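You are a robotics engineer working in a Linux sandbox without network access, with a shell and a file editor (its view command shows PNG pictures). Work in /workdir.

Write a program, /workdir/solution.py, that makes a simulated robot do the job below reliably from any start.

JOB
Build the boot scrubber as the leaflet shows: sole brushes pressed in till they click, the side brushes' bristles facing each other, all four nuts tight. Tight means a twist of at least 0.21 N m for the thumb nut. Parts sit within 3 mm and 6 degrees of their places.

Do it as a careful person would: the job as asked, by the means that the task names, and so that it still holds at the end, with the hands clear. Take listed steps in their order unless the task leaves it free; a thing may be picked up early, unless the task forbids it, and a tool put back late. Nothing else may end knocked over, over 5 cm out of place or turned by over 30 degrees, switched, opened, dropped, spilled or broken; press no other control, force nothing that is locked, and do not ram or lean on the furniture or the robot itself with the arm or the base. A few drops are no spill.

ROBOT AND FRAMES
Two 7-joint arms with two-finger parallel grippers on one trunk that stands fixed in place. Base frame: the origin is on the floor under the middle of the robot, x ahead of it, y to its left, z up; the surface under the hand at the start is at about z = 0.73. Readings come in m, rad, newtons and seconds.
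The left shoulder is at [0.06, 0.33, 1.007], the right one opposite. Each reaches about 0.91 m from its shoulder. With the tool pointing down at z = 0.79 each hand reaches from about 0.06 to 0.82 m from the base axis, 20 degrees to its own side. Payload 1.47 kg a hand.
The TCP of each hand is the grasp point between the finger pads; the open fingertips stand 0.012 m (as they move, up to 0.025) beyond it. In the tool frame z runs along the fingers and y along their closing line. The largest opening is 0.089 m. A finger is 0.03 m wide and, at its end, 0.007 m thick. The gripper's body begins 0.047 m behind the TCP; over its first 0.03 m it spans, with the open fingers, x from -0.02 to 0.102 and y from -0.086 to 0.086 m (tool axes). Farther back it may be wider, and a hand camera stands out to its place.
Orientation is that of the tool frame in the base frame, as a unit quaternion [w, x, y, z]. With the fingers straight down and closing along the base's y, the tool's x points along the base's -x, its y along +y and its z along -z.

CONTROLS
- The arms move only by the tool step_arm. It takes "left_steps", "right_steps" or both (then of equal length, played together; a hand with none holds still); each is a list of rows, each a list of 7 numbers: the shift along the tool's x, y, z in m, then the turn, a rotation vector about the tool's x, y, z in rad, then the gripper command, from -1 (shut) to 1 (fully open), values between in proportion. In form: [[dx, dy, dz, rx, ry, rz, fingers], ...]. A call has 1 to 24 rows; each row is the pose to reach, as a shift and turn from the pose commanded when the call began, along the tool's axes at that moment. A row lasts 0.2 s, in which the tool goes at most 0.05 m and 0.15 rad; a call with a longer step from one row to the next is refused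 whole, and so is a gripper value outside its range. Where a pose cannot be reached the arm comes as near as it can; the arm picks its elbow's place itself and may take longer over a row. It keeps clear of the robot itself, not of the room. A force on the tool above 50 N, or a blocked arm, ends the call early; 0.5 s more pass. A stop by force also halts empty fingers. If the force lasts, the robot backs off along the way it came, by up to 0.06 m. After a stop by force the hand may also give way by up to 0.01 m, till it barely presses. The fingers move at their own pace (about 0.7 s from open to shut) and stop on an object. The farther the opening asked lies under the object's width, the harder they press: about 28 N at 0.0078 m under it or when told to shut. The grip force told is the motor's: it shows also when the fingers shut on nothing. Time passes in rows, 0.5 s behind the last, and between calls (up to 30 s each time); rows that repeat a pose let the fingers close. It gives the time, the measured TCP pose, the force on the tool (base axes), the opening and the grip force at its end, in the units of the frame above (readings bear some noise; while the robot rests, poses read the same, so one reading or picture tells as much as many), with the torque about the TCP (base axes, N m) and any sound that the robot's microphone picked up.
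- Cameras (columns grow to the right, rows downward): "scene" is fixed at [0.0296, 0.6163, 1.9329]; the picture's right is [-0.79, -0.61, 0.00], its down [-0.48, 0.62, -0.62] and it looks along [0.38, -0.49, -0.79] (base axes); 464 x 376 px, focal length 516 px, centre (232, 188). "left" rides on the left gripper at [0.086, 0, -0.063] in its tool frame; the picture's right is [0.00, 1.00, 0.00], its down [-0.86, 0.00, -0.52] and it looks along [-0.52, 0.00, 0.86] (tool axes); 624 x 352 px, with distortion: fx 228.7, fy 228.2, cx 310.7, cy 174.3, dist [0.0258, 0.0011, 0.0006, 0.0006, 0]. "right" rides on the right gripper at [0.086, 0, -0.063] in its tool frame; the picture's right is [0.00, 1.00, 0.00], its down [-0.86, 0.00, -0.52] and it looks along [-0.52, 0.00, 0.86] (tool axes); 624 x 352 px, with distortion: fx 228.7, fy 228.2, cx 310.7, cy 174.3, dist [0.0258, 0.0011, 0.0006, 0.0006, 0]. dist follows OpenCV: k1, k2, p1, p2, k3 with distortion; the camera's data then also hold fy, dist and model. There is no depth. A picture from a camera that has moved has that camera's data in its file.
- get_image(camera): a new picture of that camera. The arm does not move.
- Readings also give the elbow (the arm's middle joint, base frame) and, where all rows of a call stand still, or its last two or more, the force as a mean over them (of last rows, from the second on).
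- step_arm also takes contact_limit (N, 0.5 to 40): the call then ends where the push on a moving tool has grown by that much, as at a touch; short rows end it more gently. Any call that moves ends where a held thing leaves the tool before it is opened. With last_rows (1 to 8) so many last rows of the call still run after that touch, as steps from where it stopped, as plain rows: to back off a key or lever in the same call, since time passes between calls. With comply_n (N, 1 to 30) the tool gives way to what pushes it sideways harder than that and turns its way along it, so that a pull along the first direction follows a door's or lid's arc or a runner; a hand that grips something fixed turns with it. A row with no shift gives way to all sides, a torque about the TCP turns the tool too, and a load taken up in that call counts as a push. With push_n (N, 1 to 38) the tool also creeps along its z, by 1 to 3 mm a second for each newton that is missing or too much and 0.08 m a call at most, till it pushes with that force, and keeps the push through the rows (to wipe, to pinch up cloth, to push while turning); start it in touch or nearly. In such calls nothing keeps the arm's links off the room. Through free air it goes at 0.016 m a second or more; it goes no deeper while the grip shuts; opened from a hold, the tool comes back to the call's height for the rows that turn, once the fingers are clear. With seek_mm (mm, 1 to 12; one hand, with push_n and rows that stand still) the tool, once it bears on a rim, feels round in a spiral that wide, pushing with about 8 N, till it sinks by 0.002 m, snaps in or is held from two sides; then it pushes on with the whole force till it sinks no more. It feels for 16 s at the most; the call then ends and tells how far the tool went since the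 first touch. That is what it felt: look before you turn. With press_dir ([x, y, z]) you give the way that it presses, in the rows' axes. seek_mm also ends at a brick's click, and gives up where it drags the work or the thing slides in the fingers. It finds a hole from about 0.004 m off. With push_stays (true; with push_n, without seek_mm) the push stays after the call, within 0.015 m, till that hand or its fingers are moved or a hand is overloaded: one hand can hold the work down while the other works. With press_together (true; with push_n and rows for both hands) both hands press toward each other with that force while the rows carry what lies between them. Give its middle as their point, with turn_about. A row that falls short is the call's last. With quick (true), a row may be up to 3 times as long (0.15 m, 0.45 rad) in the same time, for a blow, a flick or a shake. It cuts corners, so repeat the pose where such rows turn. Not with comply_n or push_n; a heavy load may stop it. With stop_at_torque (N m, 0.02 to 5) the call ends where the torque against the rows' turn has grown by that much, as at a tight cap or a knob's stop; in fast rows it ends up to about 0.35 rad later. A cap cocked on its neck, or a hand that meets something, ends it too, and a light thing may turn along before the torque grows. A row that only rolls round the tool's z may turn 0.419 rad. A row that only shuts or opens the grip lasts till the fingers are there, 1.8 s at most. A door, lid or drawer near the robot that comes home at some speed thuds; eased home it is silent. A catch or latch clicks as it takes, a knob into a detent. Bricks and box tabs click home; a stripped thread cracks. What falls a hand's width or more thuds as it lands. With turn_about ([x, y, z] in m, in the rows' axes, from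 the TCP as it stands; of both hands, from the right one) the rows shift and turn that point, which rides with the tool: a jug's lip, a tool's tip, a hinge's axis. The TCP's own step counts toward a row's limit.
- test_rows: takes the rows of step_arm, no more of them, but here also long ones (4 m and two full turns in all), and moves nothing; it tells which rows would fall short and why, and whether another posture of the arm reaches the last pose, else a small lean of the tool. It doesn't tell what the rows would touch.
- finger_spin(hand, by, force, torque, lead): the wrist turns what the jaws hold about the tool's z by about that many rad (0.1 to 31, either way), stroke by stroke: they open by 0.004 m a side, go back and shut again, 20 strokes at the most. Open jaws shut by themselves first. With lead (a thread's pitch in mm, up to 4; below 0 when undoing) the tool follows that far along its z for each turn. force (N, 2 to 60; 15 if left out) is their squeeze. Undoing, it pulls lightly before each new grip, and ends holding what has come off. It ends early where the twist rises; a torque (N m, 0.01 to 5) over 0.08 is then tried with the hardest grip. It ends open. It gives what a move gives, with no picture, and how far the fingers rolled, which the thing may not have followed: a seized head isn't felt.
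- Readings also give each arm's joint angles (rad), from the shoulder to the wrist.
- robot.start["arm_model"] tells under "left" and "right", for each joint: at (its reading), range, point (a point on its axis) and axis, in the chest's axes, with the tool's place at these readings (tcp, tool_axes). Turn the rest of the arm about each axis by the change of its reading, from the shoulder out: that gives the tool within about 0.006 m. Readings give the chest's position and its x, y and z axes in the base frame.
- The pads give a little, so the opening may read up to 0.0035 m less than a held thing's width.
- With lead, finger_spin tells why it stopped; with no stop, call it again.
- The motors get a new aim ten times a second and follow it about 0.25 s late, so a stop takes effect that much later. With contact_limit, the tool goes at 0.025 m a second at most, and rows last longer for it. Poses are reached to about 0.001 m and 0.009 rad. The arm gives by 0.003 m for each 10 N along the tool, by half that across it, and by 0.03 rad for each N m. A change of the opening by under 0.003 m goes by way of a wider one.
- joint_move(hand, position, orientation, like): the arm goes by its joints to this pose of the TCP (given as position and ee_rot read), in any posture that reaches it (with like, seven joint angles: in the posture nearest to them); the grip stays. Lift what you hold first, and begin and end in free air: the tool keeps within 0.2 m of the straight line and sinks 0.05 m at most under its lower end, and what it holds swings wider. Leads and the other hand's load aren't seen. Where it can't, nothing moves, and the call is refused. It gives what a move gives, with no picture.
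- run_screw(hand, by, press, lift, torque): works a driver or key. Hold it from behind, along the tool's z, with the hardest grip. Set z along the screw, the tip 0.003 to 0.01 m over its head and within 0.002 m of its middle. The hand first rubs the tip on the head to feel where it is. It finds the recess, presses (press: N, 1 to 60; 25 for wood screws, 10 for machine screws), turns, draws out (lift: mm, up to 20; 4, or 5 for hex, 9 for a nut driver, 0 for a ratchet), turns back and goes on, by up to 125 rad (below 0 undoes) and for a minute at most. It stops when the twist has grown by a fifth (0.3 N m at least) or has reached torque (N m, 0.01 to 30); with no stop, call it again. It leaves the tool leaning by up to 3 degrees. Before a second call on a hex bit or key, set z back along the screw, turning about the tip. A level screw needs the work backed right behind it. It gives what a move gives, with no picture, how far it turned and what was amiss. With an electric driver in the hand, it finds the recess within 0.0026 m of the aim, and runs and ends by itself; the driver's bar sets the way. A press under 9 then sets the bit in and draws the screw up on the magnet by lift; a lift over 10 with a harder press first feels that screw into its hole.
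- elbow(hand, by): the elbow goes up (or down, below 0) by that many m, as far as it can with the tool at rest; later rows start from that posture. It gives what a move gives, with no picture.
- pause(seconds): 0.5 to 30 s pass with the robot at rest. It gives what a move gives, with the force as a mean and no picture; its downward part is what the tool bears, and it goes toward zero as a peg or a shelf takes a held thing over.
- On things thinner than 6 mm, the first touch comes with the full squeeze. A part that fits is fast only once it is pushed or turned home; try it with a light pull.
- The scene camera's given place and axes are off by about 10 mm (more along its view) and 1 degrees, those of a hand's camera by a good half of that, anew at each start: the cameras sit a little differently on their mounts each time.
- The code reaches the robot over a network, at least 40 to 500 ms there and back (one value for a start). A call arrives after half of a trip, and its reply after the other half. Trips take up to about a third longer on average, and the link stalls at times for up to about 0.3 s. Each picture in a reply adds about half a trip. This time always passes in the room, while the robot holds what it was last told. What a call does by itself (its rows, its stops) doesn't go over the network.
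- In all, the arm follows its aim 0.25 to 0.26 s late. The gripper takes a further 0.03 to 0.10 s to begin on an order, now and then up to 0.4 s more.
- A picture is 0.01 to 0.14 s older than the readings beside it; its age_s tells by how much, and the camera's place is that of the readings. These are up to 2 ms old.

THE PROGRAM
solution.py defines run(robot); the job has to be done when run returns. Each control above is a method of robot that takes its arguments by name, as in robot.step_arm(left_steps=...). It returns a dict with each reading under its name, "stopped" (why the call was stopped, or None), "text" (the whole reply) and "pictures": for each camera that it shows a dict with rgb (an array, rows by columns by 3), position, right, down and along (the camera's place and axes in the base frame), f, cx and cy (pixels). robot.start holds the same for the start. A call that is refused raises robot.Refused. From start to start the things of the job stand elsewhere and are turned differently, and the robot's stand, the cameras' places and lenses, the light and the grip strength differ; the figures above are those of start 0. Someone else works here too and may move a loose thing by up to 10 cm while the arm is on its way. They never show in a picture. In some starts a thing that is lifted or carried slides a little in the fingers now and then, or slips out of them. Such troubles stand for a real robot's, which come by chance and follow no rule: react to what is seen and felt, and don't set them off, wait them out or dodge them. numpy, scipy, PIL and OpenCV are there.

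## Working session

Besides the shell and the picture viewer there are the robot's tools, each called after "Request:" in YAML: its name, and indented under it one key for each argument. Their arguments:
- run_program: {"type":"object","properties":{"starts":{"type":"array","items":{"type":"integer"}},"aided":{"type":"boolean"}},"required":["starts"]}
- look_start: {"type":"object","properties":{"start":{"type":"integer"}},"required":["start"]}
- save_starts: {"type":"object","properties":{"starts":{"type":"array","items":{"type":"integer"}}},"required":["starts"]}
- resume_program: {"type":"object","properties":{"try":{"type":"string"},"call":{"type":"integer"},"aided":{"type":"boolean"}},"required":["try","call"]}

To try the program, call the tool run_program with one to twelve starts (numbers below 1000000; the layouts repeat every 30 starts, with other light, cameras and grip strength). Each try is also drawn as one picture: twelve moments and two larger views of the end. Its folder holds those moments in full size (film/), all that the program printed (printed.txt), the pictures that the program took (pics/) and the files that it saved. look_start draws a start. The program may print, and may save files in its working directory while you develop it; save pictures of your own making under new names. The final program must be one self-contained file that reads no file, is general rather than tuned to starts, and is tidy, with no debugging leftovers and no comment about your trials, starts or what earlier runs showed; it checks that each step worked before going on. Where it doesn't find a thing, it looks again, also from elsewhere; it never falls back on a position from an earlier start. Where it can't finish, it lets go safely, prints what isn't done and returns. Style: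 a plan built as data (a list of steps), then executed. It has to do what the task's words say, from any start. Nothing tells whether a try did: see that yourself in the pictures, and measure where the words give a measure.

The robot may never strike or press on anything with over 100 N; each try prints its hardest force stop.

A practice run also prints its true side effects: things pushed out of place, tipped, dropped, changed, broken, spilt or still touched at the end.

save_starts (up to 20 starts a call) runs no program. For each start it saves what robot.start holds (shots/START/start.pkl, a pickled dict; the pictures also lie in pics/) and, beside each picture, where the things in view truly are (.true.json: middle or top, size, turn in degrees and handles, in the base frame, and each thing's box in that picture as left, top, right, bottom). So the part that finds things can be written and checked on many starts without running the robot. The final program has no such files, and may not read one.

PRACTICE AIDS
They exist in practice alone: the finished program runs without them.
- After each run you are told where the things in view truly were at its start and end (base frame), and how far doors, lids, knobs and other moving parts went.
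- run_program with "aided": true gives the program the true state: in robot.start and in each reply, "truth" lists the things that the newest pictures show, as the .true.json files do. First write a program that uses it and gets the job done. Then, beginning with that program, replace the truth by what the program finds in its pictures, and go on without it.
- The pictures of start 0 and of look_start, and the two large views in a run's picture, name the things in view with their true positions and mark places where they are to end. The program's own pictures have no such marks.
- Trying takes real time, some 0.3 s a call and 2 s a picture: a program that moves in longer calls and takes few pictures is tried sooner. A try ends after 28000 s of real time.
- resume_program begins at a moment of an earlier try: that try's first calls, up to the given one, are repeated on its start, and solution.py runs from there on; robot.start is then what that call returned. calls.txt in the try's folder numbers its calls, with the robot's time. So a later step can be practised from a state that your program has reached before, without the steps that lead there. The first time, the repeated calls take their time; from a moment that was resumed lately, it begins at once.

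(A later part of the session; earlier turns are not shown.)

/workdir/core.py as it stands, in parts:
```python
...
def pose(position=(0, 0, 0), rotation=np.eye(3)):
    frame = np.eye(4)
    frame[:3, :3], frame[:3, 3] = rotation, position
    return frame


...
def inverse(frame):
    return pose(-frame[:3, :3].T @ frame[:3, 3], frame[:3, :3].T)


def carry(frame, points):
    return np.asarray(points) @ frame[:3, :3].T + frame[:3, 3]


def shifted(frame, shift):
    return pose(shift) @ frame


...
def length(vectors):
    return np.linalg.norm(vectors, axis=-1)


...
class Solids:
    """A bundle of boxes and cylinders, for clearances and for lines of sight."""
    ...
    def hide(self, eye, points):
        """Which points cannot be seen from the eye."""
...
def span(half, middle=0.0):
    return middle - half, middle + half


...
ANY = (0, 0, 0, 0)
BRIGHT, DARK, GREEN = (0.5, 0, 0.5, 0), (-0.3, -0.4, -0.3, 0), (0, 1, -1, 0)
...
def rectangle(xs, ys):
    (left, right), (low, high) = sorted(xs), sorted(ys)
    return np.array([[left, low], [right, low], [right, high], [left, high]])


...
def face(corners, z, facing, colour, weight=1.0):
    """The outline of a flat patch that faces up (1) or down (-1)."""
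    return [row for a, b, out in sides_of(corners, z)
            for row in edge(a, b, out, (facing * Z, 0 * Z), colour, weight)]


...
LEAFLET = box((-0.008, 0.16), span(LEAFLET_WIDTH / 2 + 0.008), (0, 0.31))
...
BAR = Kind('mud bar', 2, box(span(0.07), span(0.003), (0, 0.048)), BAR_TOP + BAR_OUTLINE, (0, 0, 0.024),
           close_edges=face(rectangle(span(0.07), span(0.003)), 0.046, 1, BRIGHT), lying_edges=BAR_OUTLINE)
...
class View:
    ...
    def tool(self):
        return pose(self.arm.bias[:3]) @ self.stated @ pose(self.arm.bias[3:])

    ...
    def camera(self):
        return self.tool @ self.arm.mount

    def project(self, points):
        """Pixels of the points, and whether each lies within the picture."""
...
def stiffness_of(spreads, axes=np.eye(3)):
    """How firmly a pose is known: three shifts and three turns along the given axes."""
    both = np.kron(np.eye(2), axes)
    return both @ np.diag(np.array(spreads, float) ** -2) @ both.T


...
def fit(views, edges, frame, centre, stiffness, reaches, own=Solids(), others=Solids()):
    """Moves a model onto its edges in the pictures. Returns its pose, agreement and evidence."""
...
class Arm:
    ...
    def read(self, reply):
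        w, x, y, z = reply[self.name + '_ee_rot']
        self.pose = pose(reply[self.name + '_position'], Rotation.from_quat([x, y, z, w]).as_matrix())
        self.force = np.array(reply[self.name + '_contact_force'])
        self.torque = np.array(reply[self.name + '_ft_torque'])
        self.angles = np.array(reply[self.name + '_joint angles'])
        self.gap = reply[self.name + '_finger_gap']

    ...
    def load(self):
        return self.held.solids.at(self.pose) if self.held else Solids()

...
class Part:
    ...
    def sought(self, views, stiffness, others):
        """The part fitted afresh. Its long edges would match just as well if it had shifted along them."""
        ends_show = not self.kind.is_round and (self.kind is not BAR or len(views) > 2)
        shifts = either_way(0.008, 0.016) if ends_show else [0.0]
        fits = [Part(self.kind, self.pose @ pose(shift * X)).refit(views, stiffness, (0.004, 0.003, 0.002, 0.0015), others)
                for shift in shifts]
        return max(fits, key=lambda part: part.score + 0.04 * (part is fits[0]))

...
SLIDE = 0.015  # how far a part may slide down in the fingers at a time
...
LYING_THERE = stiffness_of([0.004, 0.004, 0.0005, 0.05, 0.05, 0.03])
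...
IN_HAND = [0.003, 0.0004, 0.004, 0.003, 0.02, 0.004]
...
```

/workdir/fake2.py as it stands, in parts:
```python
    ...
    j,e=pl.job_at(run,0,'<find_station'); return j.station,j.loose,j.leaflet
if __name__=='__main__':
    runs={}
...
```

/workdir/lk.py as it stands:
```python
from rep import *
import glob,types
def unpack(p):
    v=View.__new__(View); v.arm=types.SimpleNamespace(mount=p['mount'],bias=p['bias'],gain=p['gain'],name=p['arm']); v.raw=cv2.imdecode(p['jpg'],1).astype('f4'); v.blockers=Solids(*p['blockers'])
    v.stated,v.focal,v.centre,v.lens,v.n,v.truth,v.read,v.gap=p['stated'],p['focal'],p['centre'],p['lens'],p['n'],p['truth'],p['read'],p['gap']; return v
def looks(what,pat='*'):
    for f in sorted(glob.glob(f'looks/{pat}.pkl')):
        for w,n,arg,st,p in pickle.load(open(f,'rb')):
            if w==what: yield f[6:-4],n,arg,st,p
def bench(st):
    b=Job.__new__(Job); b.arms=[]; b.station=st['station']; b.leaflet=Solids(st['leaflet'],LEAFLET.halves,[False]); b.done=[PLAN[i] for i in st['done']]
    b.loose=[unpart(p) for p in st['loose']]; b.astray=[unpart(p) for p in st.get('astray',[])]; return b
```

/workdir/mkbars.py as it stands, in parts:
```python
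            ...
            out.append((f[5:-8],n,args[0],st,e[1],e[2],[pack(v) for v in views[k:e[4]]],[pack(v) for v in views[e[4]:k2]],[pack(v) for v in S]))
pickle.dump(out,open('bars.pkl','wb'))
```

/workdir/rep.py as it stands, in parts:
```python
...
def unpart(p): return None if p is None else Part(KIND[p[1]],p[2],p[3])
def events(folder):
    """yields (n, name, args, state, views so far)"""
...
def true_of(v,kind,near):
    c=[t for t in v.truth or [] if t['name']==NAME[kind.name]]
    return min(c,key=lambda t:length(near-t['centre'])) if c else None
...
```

View /workdir/v/a.png

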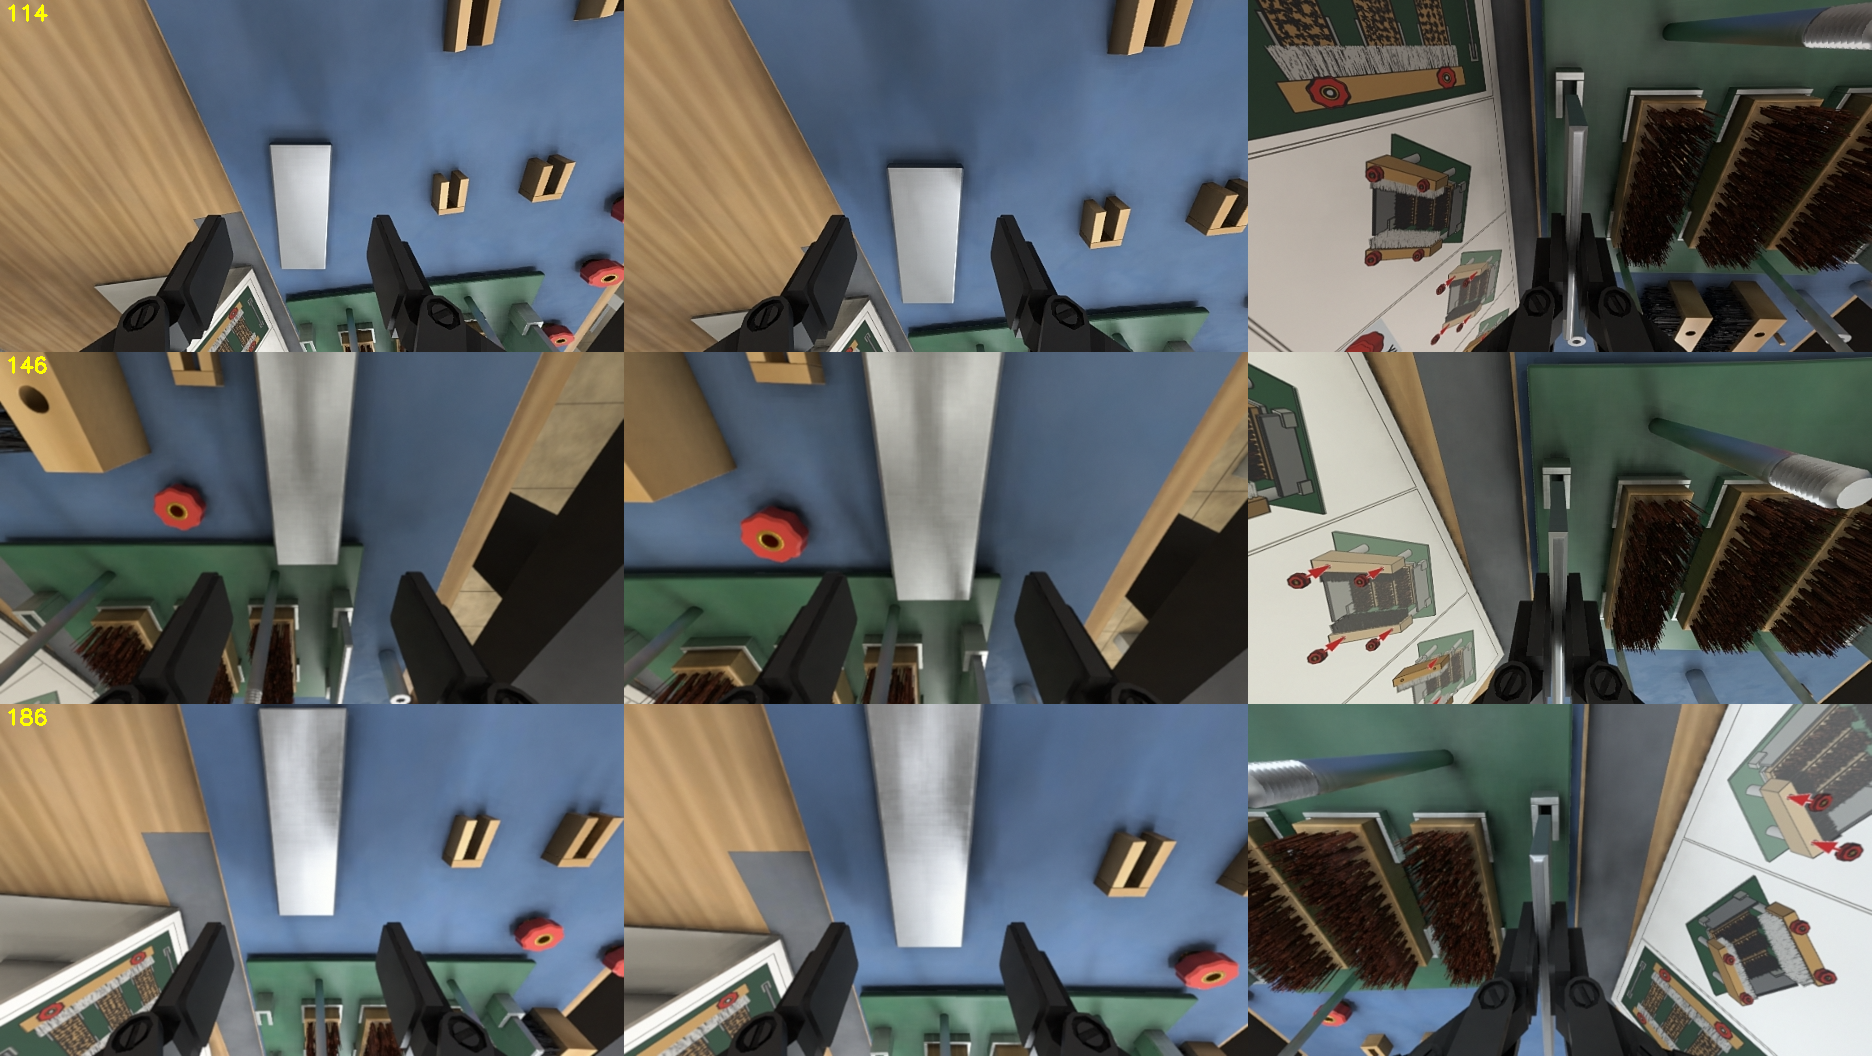

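View /workdir/v/b.png

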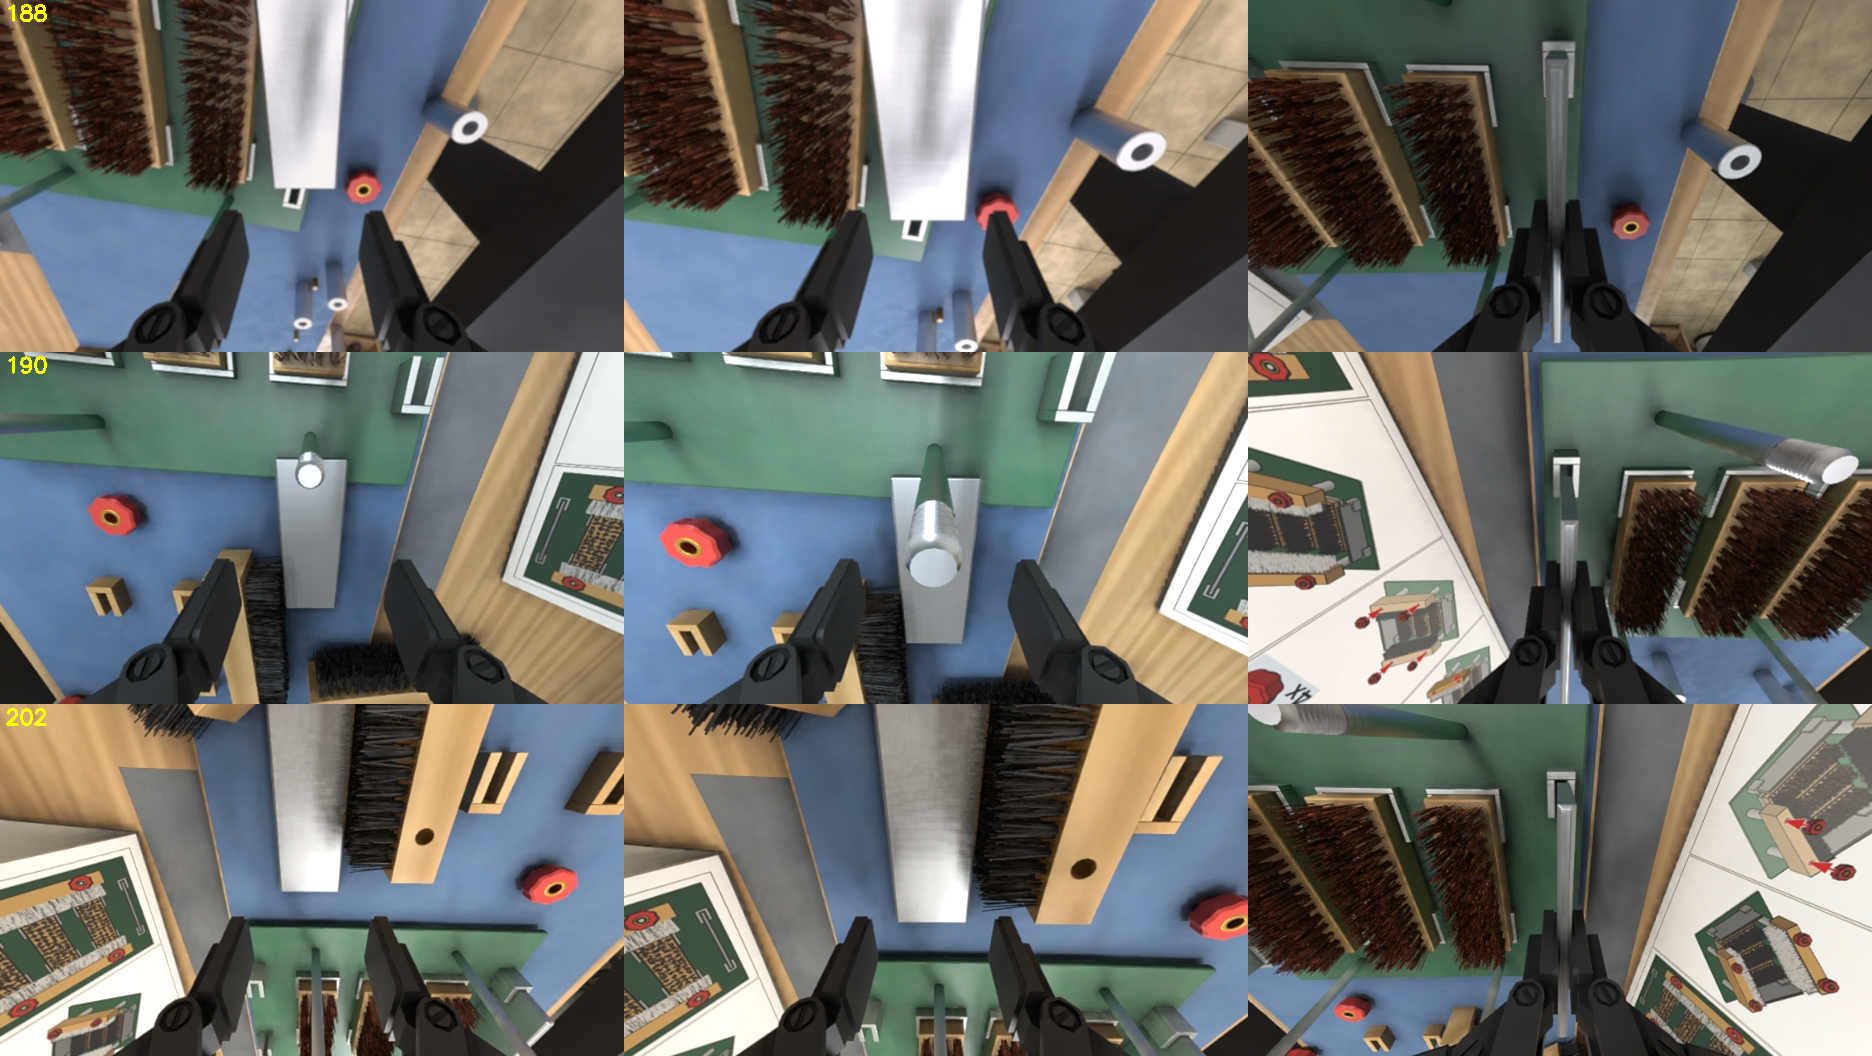

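```bash
cd /workdir && export OMP_NUM_THREADS=1 OPENBLAS_NUM_THREADS=1 && cat > t_b1.py <<'E'
from lk import *
B=pickle.load(open('bars.pkl','rb'))
rows=[]
for run,n,mv,st,e,r,close,after,S in B:
    if (run[-3:],n) in [('114',378),('146',192),('186',394),('188',321),('190',312),('202',311)]:
        im=unpack(after[0]).raw[40:240,290:335].astype('u1')
        row=cv2.resize(im,None,fx=6,fy=5,interpolation=cv2.INTER_CUBIC); cv2.putText(row,run[-3:],(5,20),0,.7,(255,255,0),2); rows.append(row)
cv2.imwrite('v/a.png',np.hstack(rows)[...,::-1])
E
python t_b1.py
```

```text
(no output)
```

View /workdir/v/a.png

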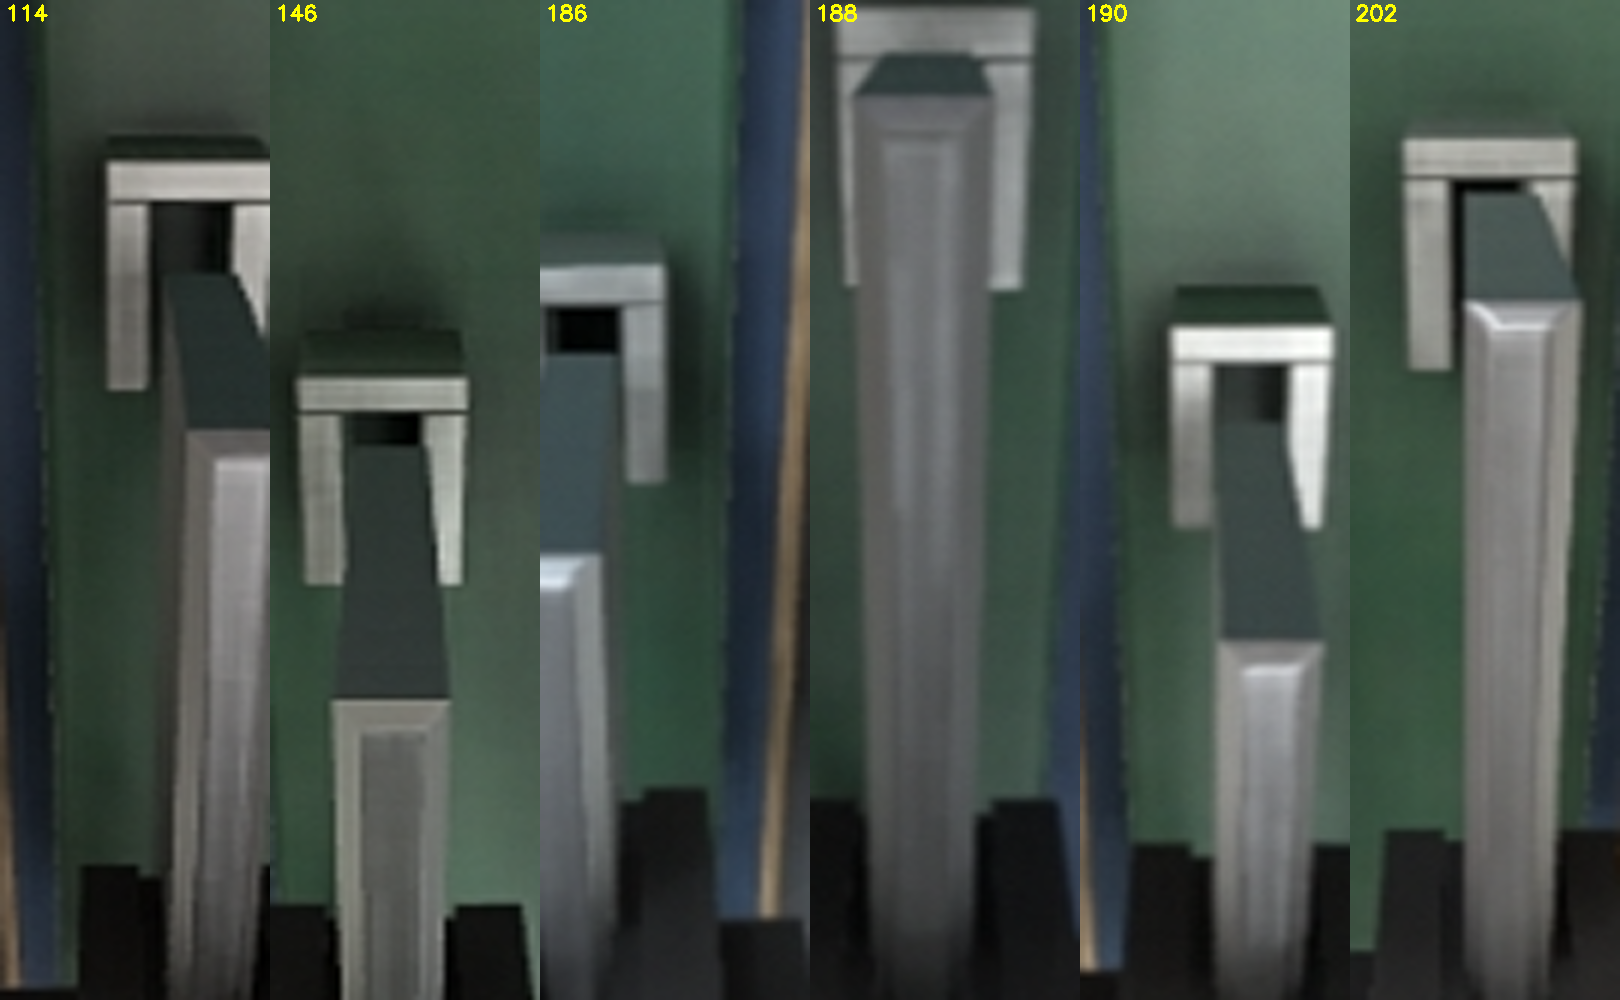

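```bash
cd /workdir && export OMP_NUM_THREADS=1 OPENBLAS_NUM_THREADS=1 && ls v pics | head -80; ls runs | head -40 | tr '\n' ' '; cat > t_b1.py <<'E'
from lk import *
B=pickle.load(open('bars.pkl','rb'))
rows=[]
for run,n,mv,st,e,r,close,after,S in B:
    if (run[-3:],n) in [('114',378),('146',192),('186',394),('188',321),('190',312),('202',311)]:
        V=[unpack(p) for p in close[:2]]; b=Part(BAR,mv[3]).sought(V,LYING_THERE,Solids()); v=V[-1]
        s=np.sign(b.pose[2,1])
        P=carry(b.pose,np.array([[[x,.003*s,z] for z in np.arange(-.006,.0541,.0002)] for x in np.arange(-.08,.08,.0002)]))
        px,seen=v.project(P); row=cv2.remap(v.raw,px.astype('f4'),None,cv2.INTER_CUBIC).clip(0,255).astype('u1')
        cv2.putText(row,run[-3:],(5,20),0,.7,(255,255,0),2); rows.append(row)
cv2.imwrite('v/a.png',np.hstack(rows)[...,::-1])
E
python t_b1.py
```

```text
pics:

v:
013_55_217_mud.png
015_84_529_mud.png
015_84_649_mud.png
a.png
b.png
c.png
d.png
f1.txt
f2.txt
fake_all.txt
o1.txt
o2.txt
003_start20 004_start0 005_start0 005_start17 005_start8 006_start0 007_start19 007_start24 007_start28 007_start4 008_start0 008_start1 008_start10 008_start11 008_start2 008_start3 008_start4 008_start5 008_start6 008_start7 008_start8 008_start9 009_start12 009_start13 010_start12 010_start13 010_start14 010_start15 010_start16 010_start17 010_start18 010_start19 010_start20 010_start21 010_start22 010_start23 011_start11 011_start13 011_start14 011_start15 
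```

View /workdir/v/a.png

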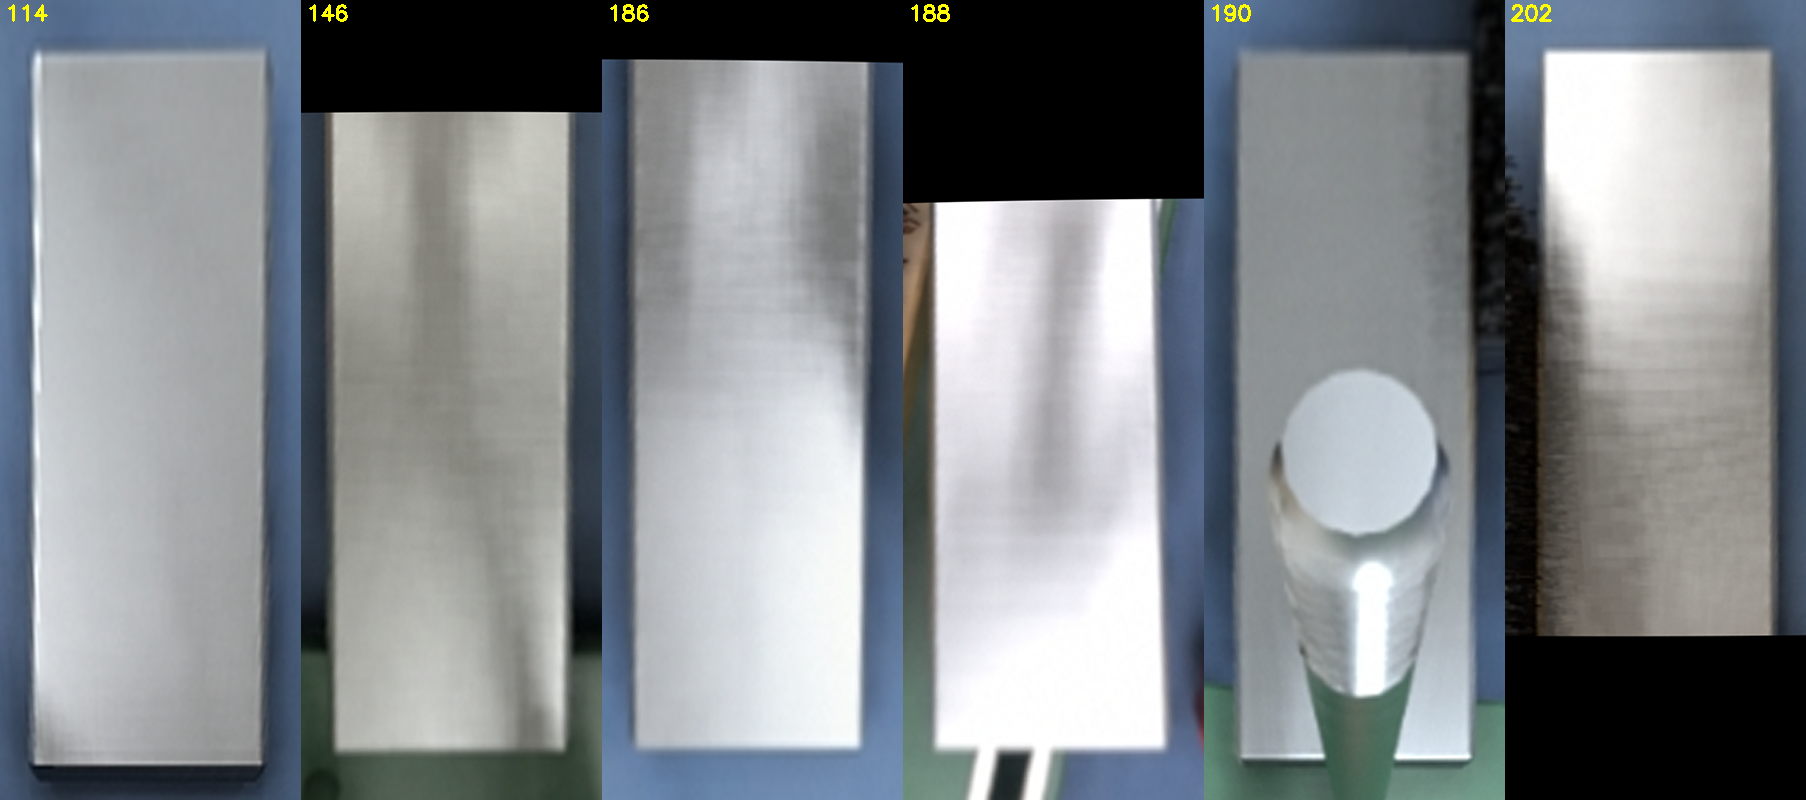

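```bash
cd /workdir && export OMP_NUM_THREADS=1 OPENBLAS_NUM_THREADS=1 && cat > t_b2.py <<'E'
from rep import *
ev,views,arms=events('runs/021_start202'); st=ev[-1][3]; F=st['leaflet'][0]@inverse(LEAFLET.frames[0])
P=carry(F,np.array([[[0,y,z] for y in np.arange(.22,-.22,-.0005)] for z in np.arange(.31,0,-.0005)]))
R=[]
for v in views:
    px,seen=v.project(P[::20,::20]); hid=v.blockers.hide(v.camera[:3,3],P[::20,::20].reshape(-1,3)).reshape(seen.shape)
    a=np.abs(np.cross(np.gradient(px,axis=0),np.gradient(px,axis=1))); R.append((np.sqrt(np.minimum(a,200))*(seen&~hid)).mean())
ims=[]
for i in np.argsort(R)[::-1][:8:2]:
    v=views[i]; px,_=v.project(P); ims.append(cv2.remap(v.raw,px.astype('f4'),None,cv2.INTER_CUBIC))
cv2.imwrite('v/a.png',np.vstack([np.hstack(ims[:2]),np.hstack(ims[2:])])[...,::-1])
E
python t_b2.py 2>&1 | tail -3; ls runs/003_start20 runs/003_start20/pics | head -30
```

```text
/workdir/t_b2.py:7: DeprecationWarning: Arrays of 2-dimensional vectors are deprecated. Use arrays of 3-dimensional vectors instead. (deprecated in NumPy 2.0)
  a=np.abs(np.cross(np.gradient(px,axis=0),np.gradient(px,axis=1))); R.append((np.sqrt(np.minimum(a,200))*(seen&~hid)).mean())
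runs/003_start20:
pics

runs/003_start20/pics:
000_right.png
```

View /workdir/v/a.png

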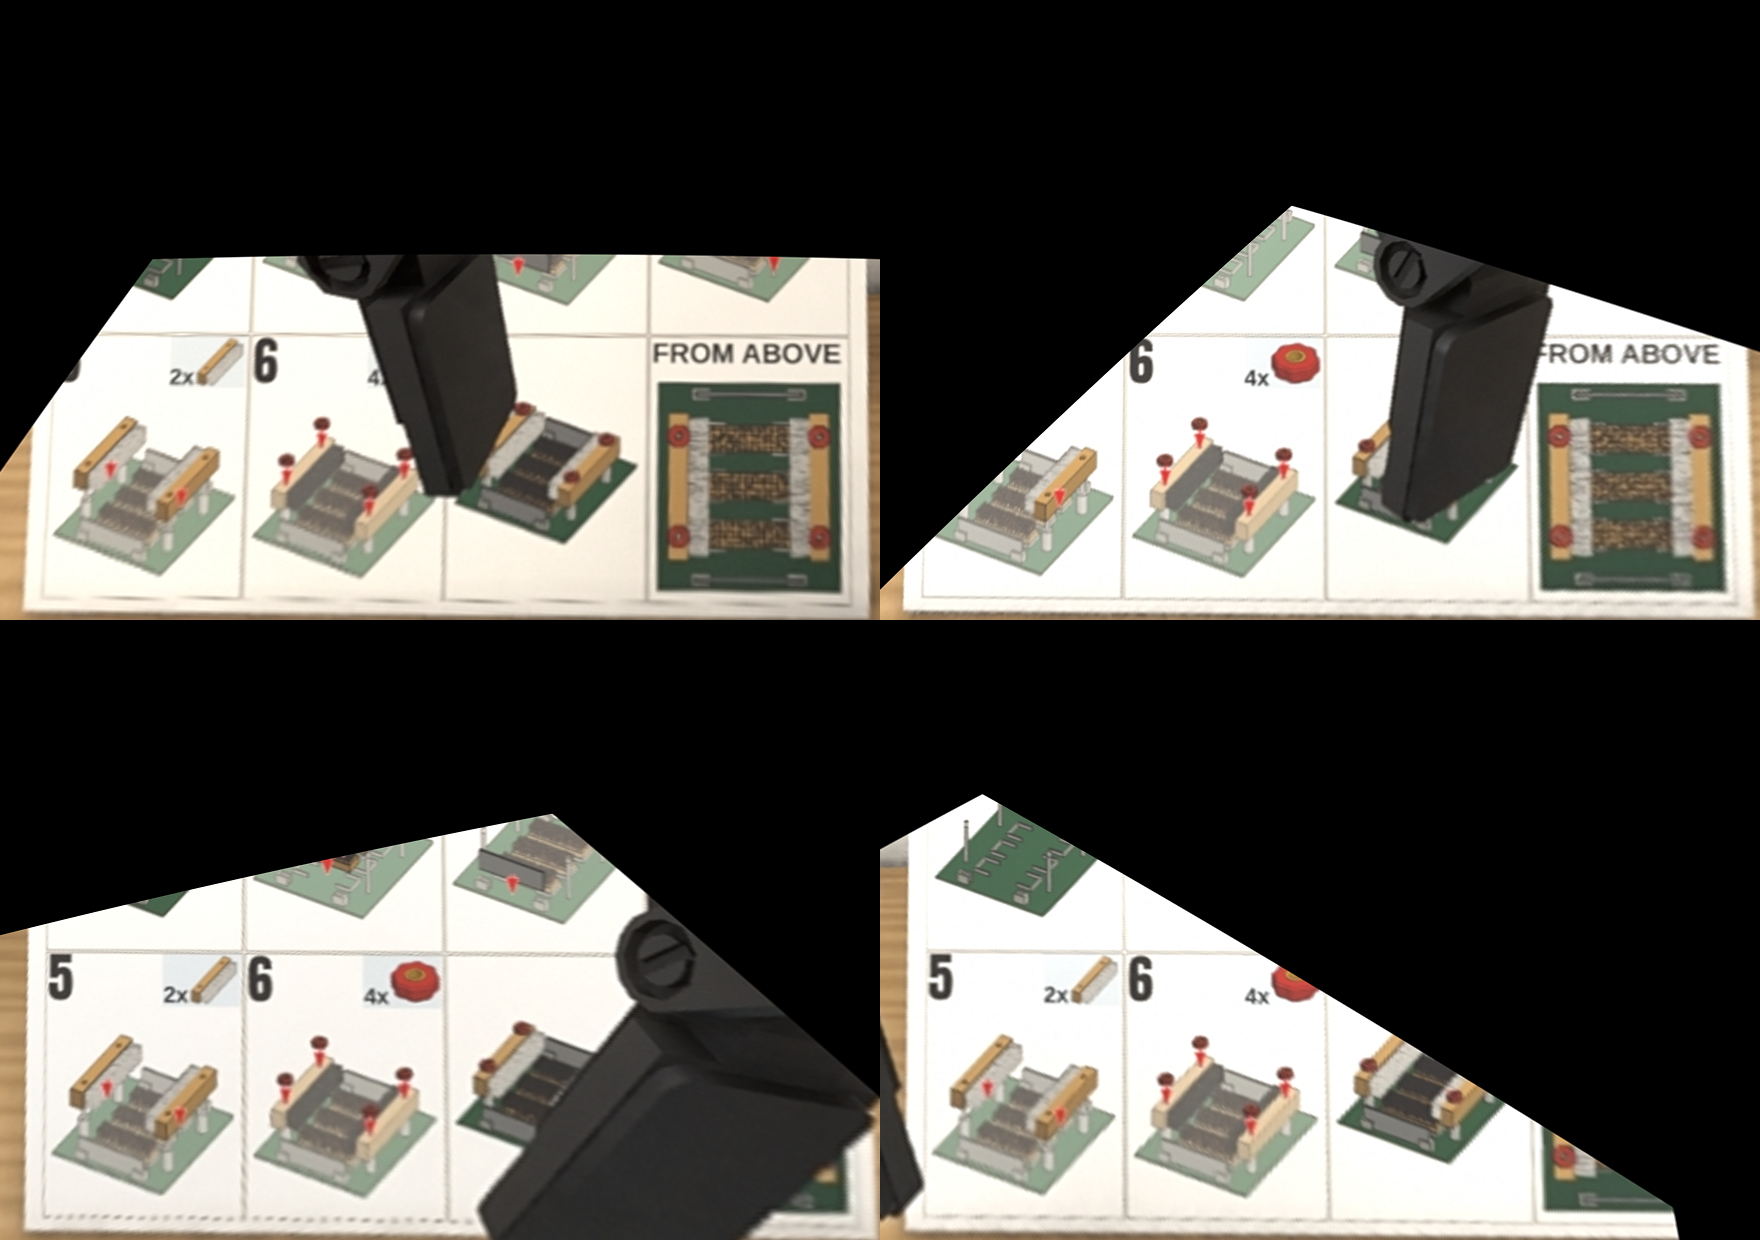

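```bash
cd /workdir && export OMP_NUM_THREADS=1 OPENBLAS_NUM_THREADS=1 && ls looks | tr '\n' ' '; cat > t_b3.py <<'E'
from lk import *
R=[]
for run,n,a,st,p in looks('regard','0[12]*'):
    held=[unpart(x['held']) for x in st['arms'] if x['held']][0]
    if held.kind is not BAR: continue
    v=unpack(p); t=true_of(v,BAR,v.read[:3,3])
    if t is None: continue
    true=carry(inverse(v.read),t['centre'])-held.middle
    kind=BAR; stiffness = stiffness_of(IN_HAND, v.tool[:3, :3])
    frame, score, evidence = max((fit([v], kind.close_edges, shifted(v.tool @ held.pose, -slide * Z), kind.middle, stiffness,(0.003, 0.002, 0.0015, 0.001), kind.solids) for slide in np.arange(-0.005, SLIDE + 0.001, 0.005)),key=lambda r:r[1])
    s=carry(inverse(v.tool)@frame,kind.middle)-held.middle
    R.append((run,n,held,p,t))
    print(run,n,'held',np.round(1e3*held.middle),'pitch %.2f'%np.arcsin(held.pose[2,0]),'true',np.round(1e3*true,1),t['tilt'],'fit',np.round(1e3*s,1),'%.2f'%score)
pickle.dump([(r,n,h.pose,p,t) for r,n,h,p,t in R],open('barreg.pkl','wb'))
E
python t_b3.py > v/o1.txt; wc -l v/o1.txt; grep -E '^0(19|21)' v/o1.txt
```

```text
013_13.pkl 013_15.pkl 013_16.pkl 013_23.pkl 013_32.pkl 013_34.pkl 013_40.pkl 013_52.pkl 013_57.pkl 014_0.pkl 014_2.pkl 014_22.pkl 014_27.pkl 015_60.pkl 015_62.pkl 015_71.pkl 015_80.pkl 019_100.pkl 019_104.pkl 019_107.pkl 019_112.pkl 019_114.pkl 019_123.pkl 019_125.pkl 019_139.pkl 019_146.pkl 019_150.pkl 019_158.pkl 019_71.pkl 020_1020.pkl 020_1021.pkl 020_1026.pkl 020_1027.pkl 020_1029.pkl 020_1031.pkl 020_1032.pkl 020_1038.pkl 020_1041.pkl 020_1045.pkl 020_1048.pkl 020_1049.pkl 021_180.pkl 021_183.pkl 021_184.pkl 021_186.pkl 021_188.pkl 021_190.pkl 021_191.pkl 021_196.pkl 021_202.pkl 021_203.pkl 021_204.pkl 021_207.pkl 98 v/o1.txt
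019_100 210 held [ 0.  0. 27.] pitch 0.00 true [-1.5  0.4 -0.1] 0 fit [-1.2 -0.3 -0.3] 0.83
019_104 114 held [ 0.  0. 26.] pitch 0.00 true [-0.3 -0.3  0.1] 0 fit [-0.2 -0.2 -1.6] 0.91
019_104 189 held [-0.  0. 28.] pitch 0.00 true [ 7.2 -0.4  0.1] 1 fit [-0.  -0.1 -2.8] 0.75
019_107 163 held [ 0.  0. 27.] pitch 0.00 true [ 8.9 -0.1 -0.2] 0 fit [-0.  -0.3 -3.6] 0.77
019_107 188 held [-13.   0.  43.] pitch 0.40 true [ 0.8 -0.  -0.5] 0 fit [ 0.7  0.  -1.2] 0.55
019_112 181 held [-19.   0.  27.] pitch 0.00 true [0.7 0.6 1.1] 3 fit [ 0.  -0.3 -4. ] 0.85
019_114 118 held [ 0.  0. 27.] pitch 0.00 true [14.8  0.6 -0.1] 0 fit [-0.   0.1 -1.3] 0.79
019_114 180 held [ 0.  0. 27.] pitch 0.00 true [-0.   0.2 -0.9] 0 fit [ 0.2  0.  -1.8] 0.78
019_114 410 held [ 1.  0. 27.] pitch 0.00 true [-3.9 -0.5  0.1] 0 fit [-2.9 -0.2 -1.3] 0.72
019_123 161 held [ 1.  0. 28.] pitch 0.00 true [-0.5  0.2 -0.2] 1 fit [ 0.1 -0.1 -2.9] 0.64
019_123 182 held [-2.  0. 27.] pitch -0.20 true [ 1.7 -0.2 -0.3] 0 fit [-3.2 -0.  16.5] 0.79
019_125 116 held [-1.  0. 28.] pitch 0.00 true [-1.2 -0.4 -0.1] 1 fit [-0.2 -0.8 15.9] 0.64
019_125 181 held [ 0.  0. 26.] pitch 0.00 true [-0.5  0.2 -0.3] 0 fit [-0.3  0.  -1.6] 0.87
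019_139 120 held [ 3.  0. 26.] pitch 0.00 true [-1.2 -0.4  0.1] 0 fit [-0.8 -0.  -1.7] 0.63
019_139 189 held [-2.  0. 27.] pitch 0.00 true [ 0.4  0.3 -1. ] 0 fit [ 1.1  0.  -2.4] 0.80
019_146 167 held [-1.  0. 27.] pitch 0.00 true [-1.  -0.4  0.3] 0 fit [-1.4 -0.2 -1.1] 0.92
019_146 220 held [-22.   0.  27.] pitch 0.00 true [ 1.5  0.3 -0.8] 0 fit [ 1.9 -0.2 -2.4] 0.89
019_150 192 held [-0.  0. 26.] pitch 0.00 true [-1.  -0.5  0.4] 0 fit [-0.8  0.1 -1. ] 0.92
019_158 164 held [-1.  0. 28.] pitch 0.00 true [ 6.7 -0.3 -0.1] 0 fit [-0.   0.1 -2.2] 0.85
019_71 120 held [-0.  0. 27.] pitch 0.00 true [ 6.3 -0.3 -0. ] 1 fit [-0.  -0.  -4.8] 0.78
019_71 173 held [-0.  0. 27.] pitch 0.00 true [ 0.4 -0.4 -0.6] 0 fit [ 0.5  0.1 -2.3] 0.78
021_180 196 held [ 0.  0. 27.] pitch 0.00 true [-1.1 -0.1 -0.5] 0 fit [-1.1 -0.  -1.8] 0.88
021_180 229 held [ 5.  0. 26.] pitch 0.40 true [-1.5 -0.3  1.9] 0 fit [-1.1  0.  -0.1] 0.87
021_183 185 held [-1.  0. 28.] pitch 0.00 true [-0.8 -0.1 -0.3] 0 fit [-0.6  0.2 -0.2] 0.85
021_184 206 held [-1.  0. 26.] pitch 0.00 true [-1.1 -0.3  0.5] 0 fit [-1.  -0.5 -1.4] 0.91
021_184 235 held [ 3.  0. 26.] pitch 0.20 true [3.3 0.4 5.5] 1 fit [ 2.7 -0.5  5. ] 0.62
021_186 238 held [-0.  0. 27.] pitch 0.00 true [-1.7 -0.1 -0.3] 0 fit [-1.1 -0.1  0.2] 0.76
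021_186 418 held [-20.   0.  27.] pitch 0.00 true [-1.9 -0.5 -1. ] 180 fit [-0.2 -0.  -3.7] 0.85
021_188 353 held [-0.  0. 27.] pitch 0.00 true [2.7 0.6 0.9] 180 fit [ 2.7  0.2 -1.1] 0.80
021_188 416 held [-1.  0. 27.] pitch 0.00 true [-0.2 -0.3 -0.3] 180 fit [ 0.3  0.2 -1.8] 0.77
021_188 540 held [-3.  0. 27.] pitch -0.20 true [ 1.3 -0.2  0.1] 179 fit [-2.2  0.2 16.9] 0.71
021_190 244 held [-1.  0. 27.] pitch 0.00 true [-0.4 -0.   0.3] 0 fit [ 0.   0.4 -1.6] 0.84
021_190 341 held [-19.   0.  28.] pitch 0.00 true [-2.   0.5  0.1] 0 fit [-0.5 -0.5 -2.5] 0.82
021_191 207 held [-0.  0. 35.] pitch 0.00 true [-0.6  0.3 -0.3] 0 fit [-0.8  0.  -2. ] 0.86
021_191 284 held [ 1.  0. 28.] pitch 0.00 true [0.  0.3 0.3] 0 fit [-1.4 -0.1 14.3] 0.86
021_196 219 held [ 1.  0. 28.] pitch 0.00 true [-1.6  0.1  0.6] 0 fit [-1.   0.3 -1.4] 0.66
021_196 291 held [ 2.  0. 27.] pitch 0.20 true [0.5 0.4 4.2] 0 fit [0.2 0.3 3.2] 0.81
021_202 253 held [ 1.  0. 27.] pitch 0.00 true [-1.7  0.3 -0.2] 0 fit [-1.1 -0.1 -1.7] 0.58
021_202 339 held [ 1.  0. 27.] pitch 0.00 true [ 0.9  0.1 -0.7] 0 fit [ 1.1 -0.1 -0.6] 0.90
021_203 295 held [ 0.  0. 27.] pitch 0.00 true [-1.3  0.1  6.7] 0 fit [-0.8  0.2  4.4] 0.86
021_203 327 held [-18.   0.  31.] pitch 0.20 true [ 0.4 -0.3 -0.4] 1 fit [ 0.4  0.2 -2. ] 0.72
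021_204 158 held [-1.  0. 26.] pitch 0.00 true [-1.5  0.  -0.1] 0 fit [-0.9 -0.  -2.3] 0.88
021_204 231 held [-0.  0. 28.] pitch 0.00 true [ 0.   0.4 -0.7] 1 fit [-0.4  0.  -3.1] 0.85
021_207 237 held [-0.  0. 27.] pitch 0.00 true [-2.   0.4  0.2] 0 fit [ 0.9 -0.4 18.3] 0.75
021_207 309 held [ 2.  0. 26.] pitch 0.20 true [ 0.  -0.  -1.1] 0 fit [ 0.2 -0.1 -1.2] 0.89
```

```bash
cd /workdir && export OMP_NUM_THREADS=1 OPENBLAS_NUM_THREADS=1 && cat > t_b4.py <<'E'
from lk import *
D=[(r,n,Part(BAR,h),unpack(p),t) for r,n,h,p,t in pickle.load(open('barreg.pkl','rb'))]
def ends(rows,k): return [r for r in rows for _ in range(1 if abs(r[3])>.7 else k)]
def model(c,w,inner,k=3,z=.0465,l=.07):
    return np.array(ends(face(rectangle(span(l),span(w)),z,1,c),k)+(face(rectangle(span(.0685),span(.0015)),.048,1,ANY,inner) if inner else []))
def ev(name,E,xs=[0],prior=0,show=False):
    R=[]
    for r,n,held,v,t in D:
        true=carry(inverse(v.read),t['centre'])-held.middle
        st=stiffness_of(IN_HAND, v.tool[:3, :3])
        F=[(*fit([v],E,shifted(v.tool@held.pose@pose(x*X),-s*Z),BAR.middle,st,(0.003,0.002,0.0015,0.001),BAR.solids),x,s) for s in np.arange(-0.005,SLIDE+0.001,0.005) for x in xs]
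        S=[carry(inverse(v.tool)@f[0],BAR.middle)-held.middle for f in F]
        i=np.argmax([f[1]-prior*length(s) for f,s in zip(F,S)])
        R.append(np.r_[1e3*(S[i]-true),F[i][1],1e3*true])
        if show and (abs(R[-1][0])>.9 or abs(R[-1][2])>4): print('   ',r,n,np.round(R[-1],1))
    R=np.array(R); ok=np.abs(R[:,4])<5; e=R[ok]
    print(name,'x med %.2f mad %.2f >1: %d >1.5: %d | z med %.1f mad %.1f >4: %d | score %.2f min %.2f | far ok %d/%d'%(np.median(e[:,0]),np.median(np.abs(e[:,0]-np.median(e[:,0]))),(np.abs(e[:,0])>1).sum(),(np.abs(e[:,0])>1.5).sum(),np.median(e[:,2]),np.median(np.abs(e[:,2]-np.median(e[:,2]))),(np.abs(e[:,2])>4).sum(),np.median(e[:,3]),e[:,3].min(),(np.abs(R[~ok,0])<1.5).sum(),(~ok).sum()),'true >1: %d >1.5: %d'%((np.abs(e[:,4])>1).sum(),(np.abs(e[:,4])>1.5).sum()),flush=True)
if __name__=='__main__':
    ev('old',BAR.close_edges)
    ev('bright',model(BRIGHT,.00305,0))
    ev('any',model(ANY,.00305,0))
    ev('any+in',model(ANY,.00305,.5))
    ev('bright+in',model(BRIGHT,.00305,.5))
    ev('any prior',model(ANY,.00305,0),prior=15)
    ev('any+in prior',model(ANY,.00305,.5),prior=15)
E
python t_b4.py
```

```text
old x med 0.21 mad 0.41 >1: 25 >1.5: 19 | z med -1.2 mad 1.1 >4: 20 | score 0.75 min 0.55 | far ok 0/5 true >1: 23 >1.5: 14
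bright x med -0.03 mad 0.36 >1: 10 >1.5: 7 | z med -0.1 mad 0.8 >4: 7 | score 0.77 min 0.60 | far ok 0/5 true >1: 23 >1.5: 14
any x med 0.02 mad 0.32 >1: 11 >1.5: 7 | z med -0.1 mad 0.9 >4: 6 | score 0.77 min 0.63 | far ok 1/5 true >1: 23 >1.5: 14
any+in x med 0.12 mad 0.28 >1: 6 >1.5: 3 | z med -0.4 mad 0.4 >4: 2 | score 0.63 min 0.54 | far ok 1/5 true >1: 23 >1.5: 14
bright+in x med 0.05 mad 0.31 >1: 7 >1.5: 4 | z med -0.3 mad 0.5 >4: 3 | score 0.62 min 0.55 | far ok 0/5 true >1: 23 >1.5: 14
any prior x med 0.09 mad 0.30 >1: 4 >1.5: 1 | z med -0.2 mad 0.7 >4: 2 | score 0.76 min 0.51 | far ok 1/5 true >1: 23 >1.5: 14
any+in prior x med 0.15 mad 0.29 >1: 5 >1.5: 3 | z med -0.4 mad 0.4 >4: 5 | score 0.63 min 0.54 | far ok 0/5 true >1: 23 >1.5: 14
```

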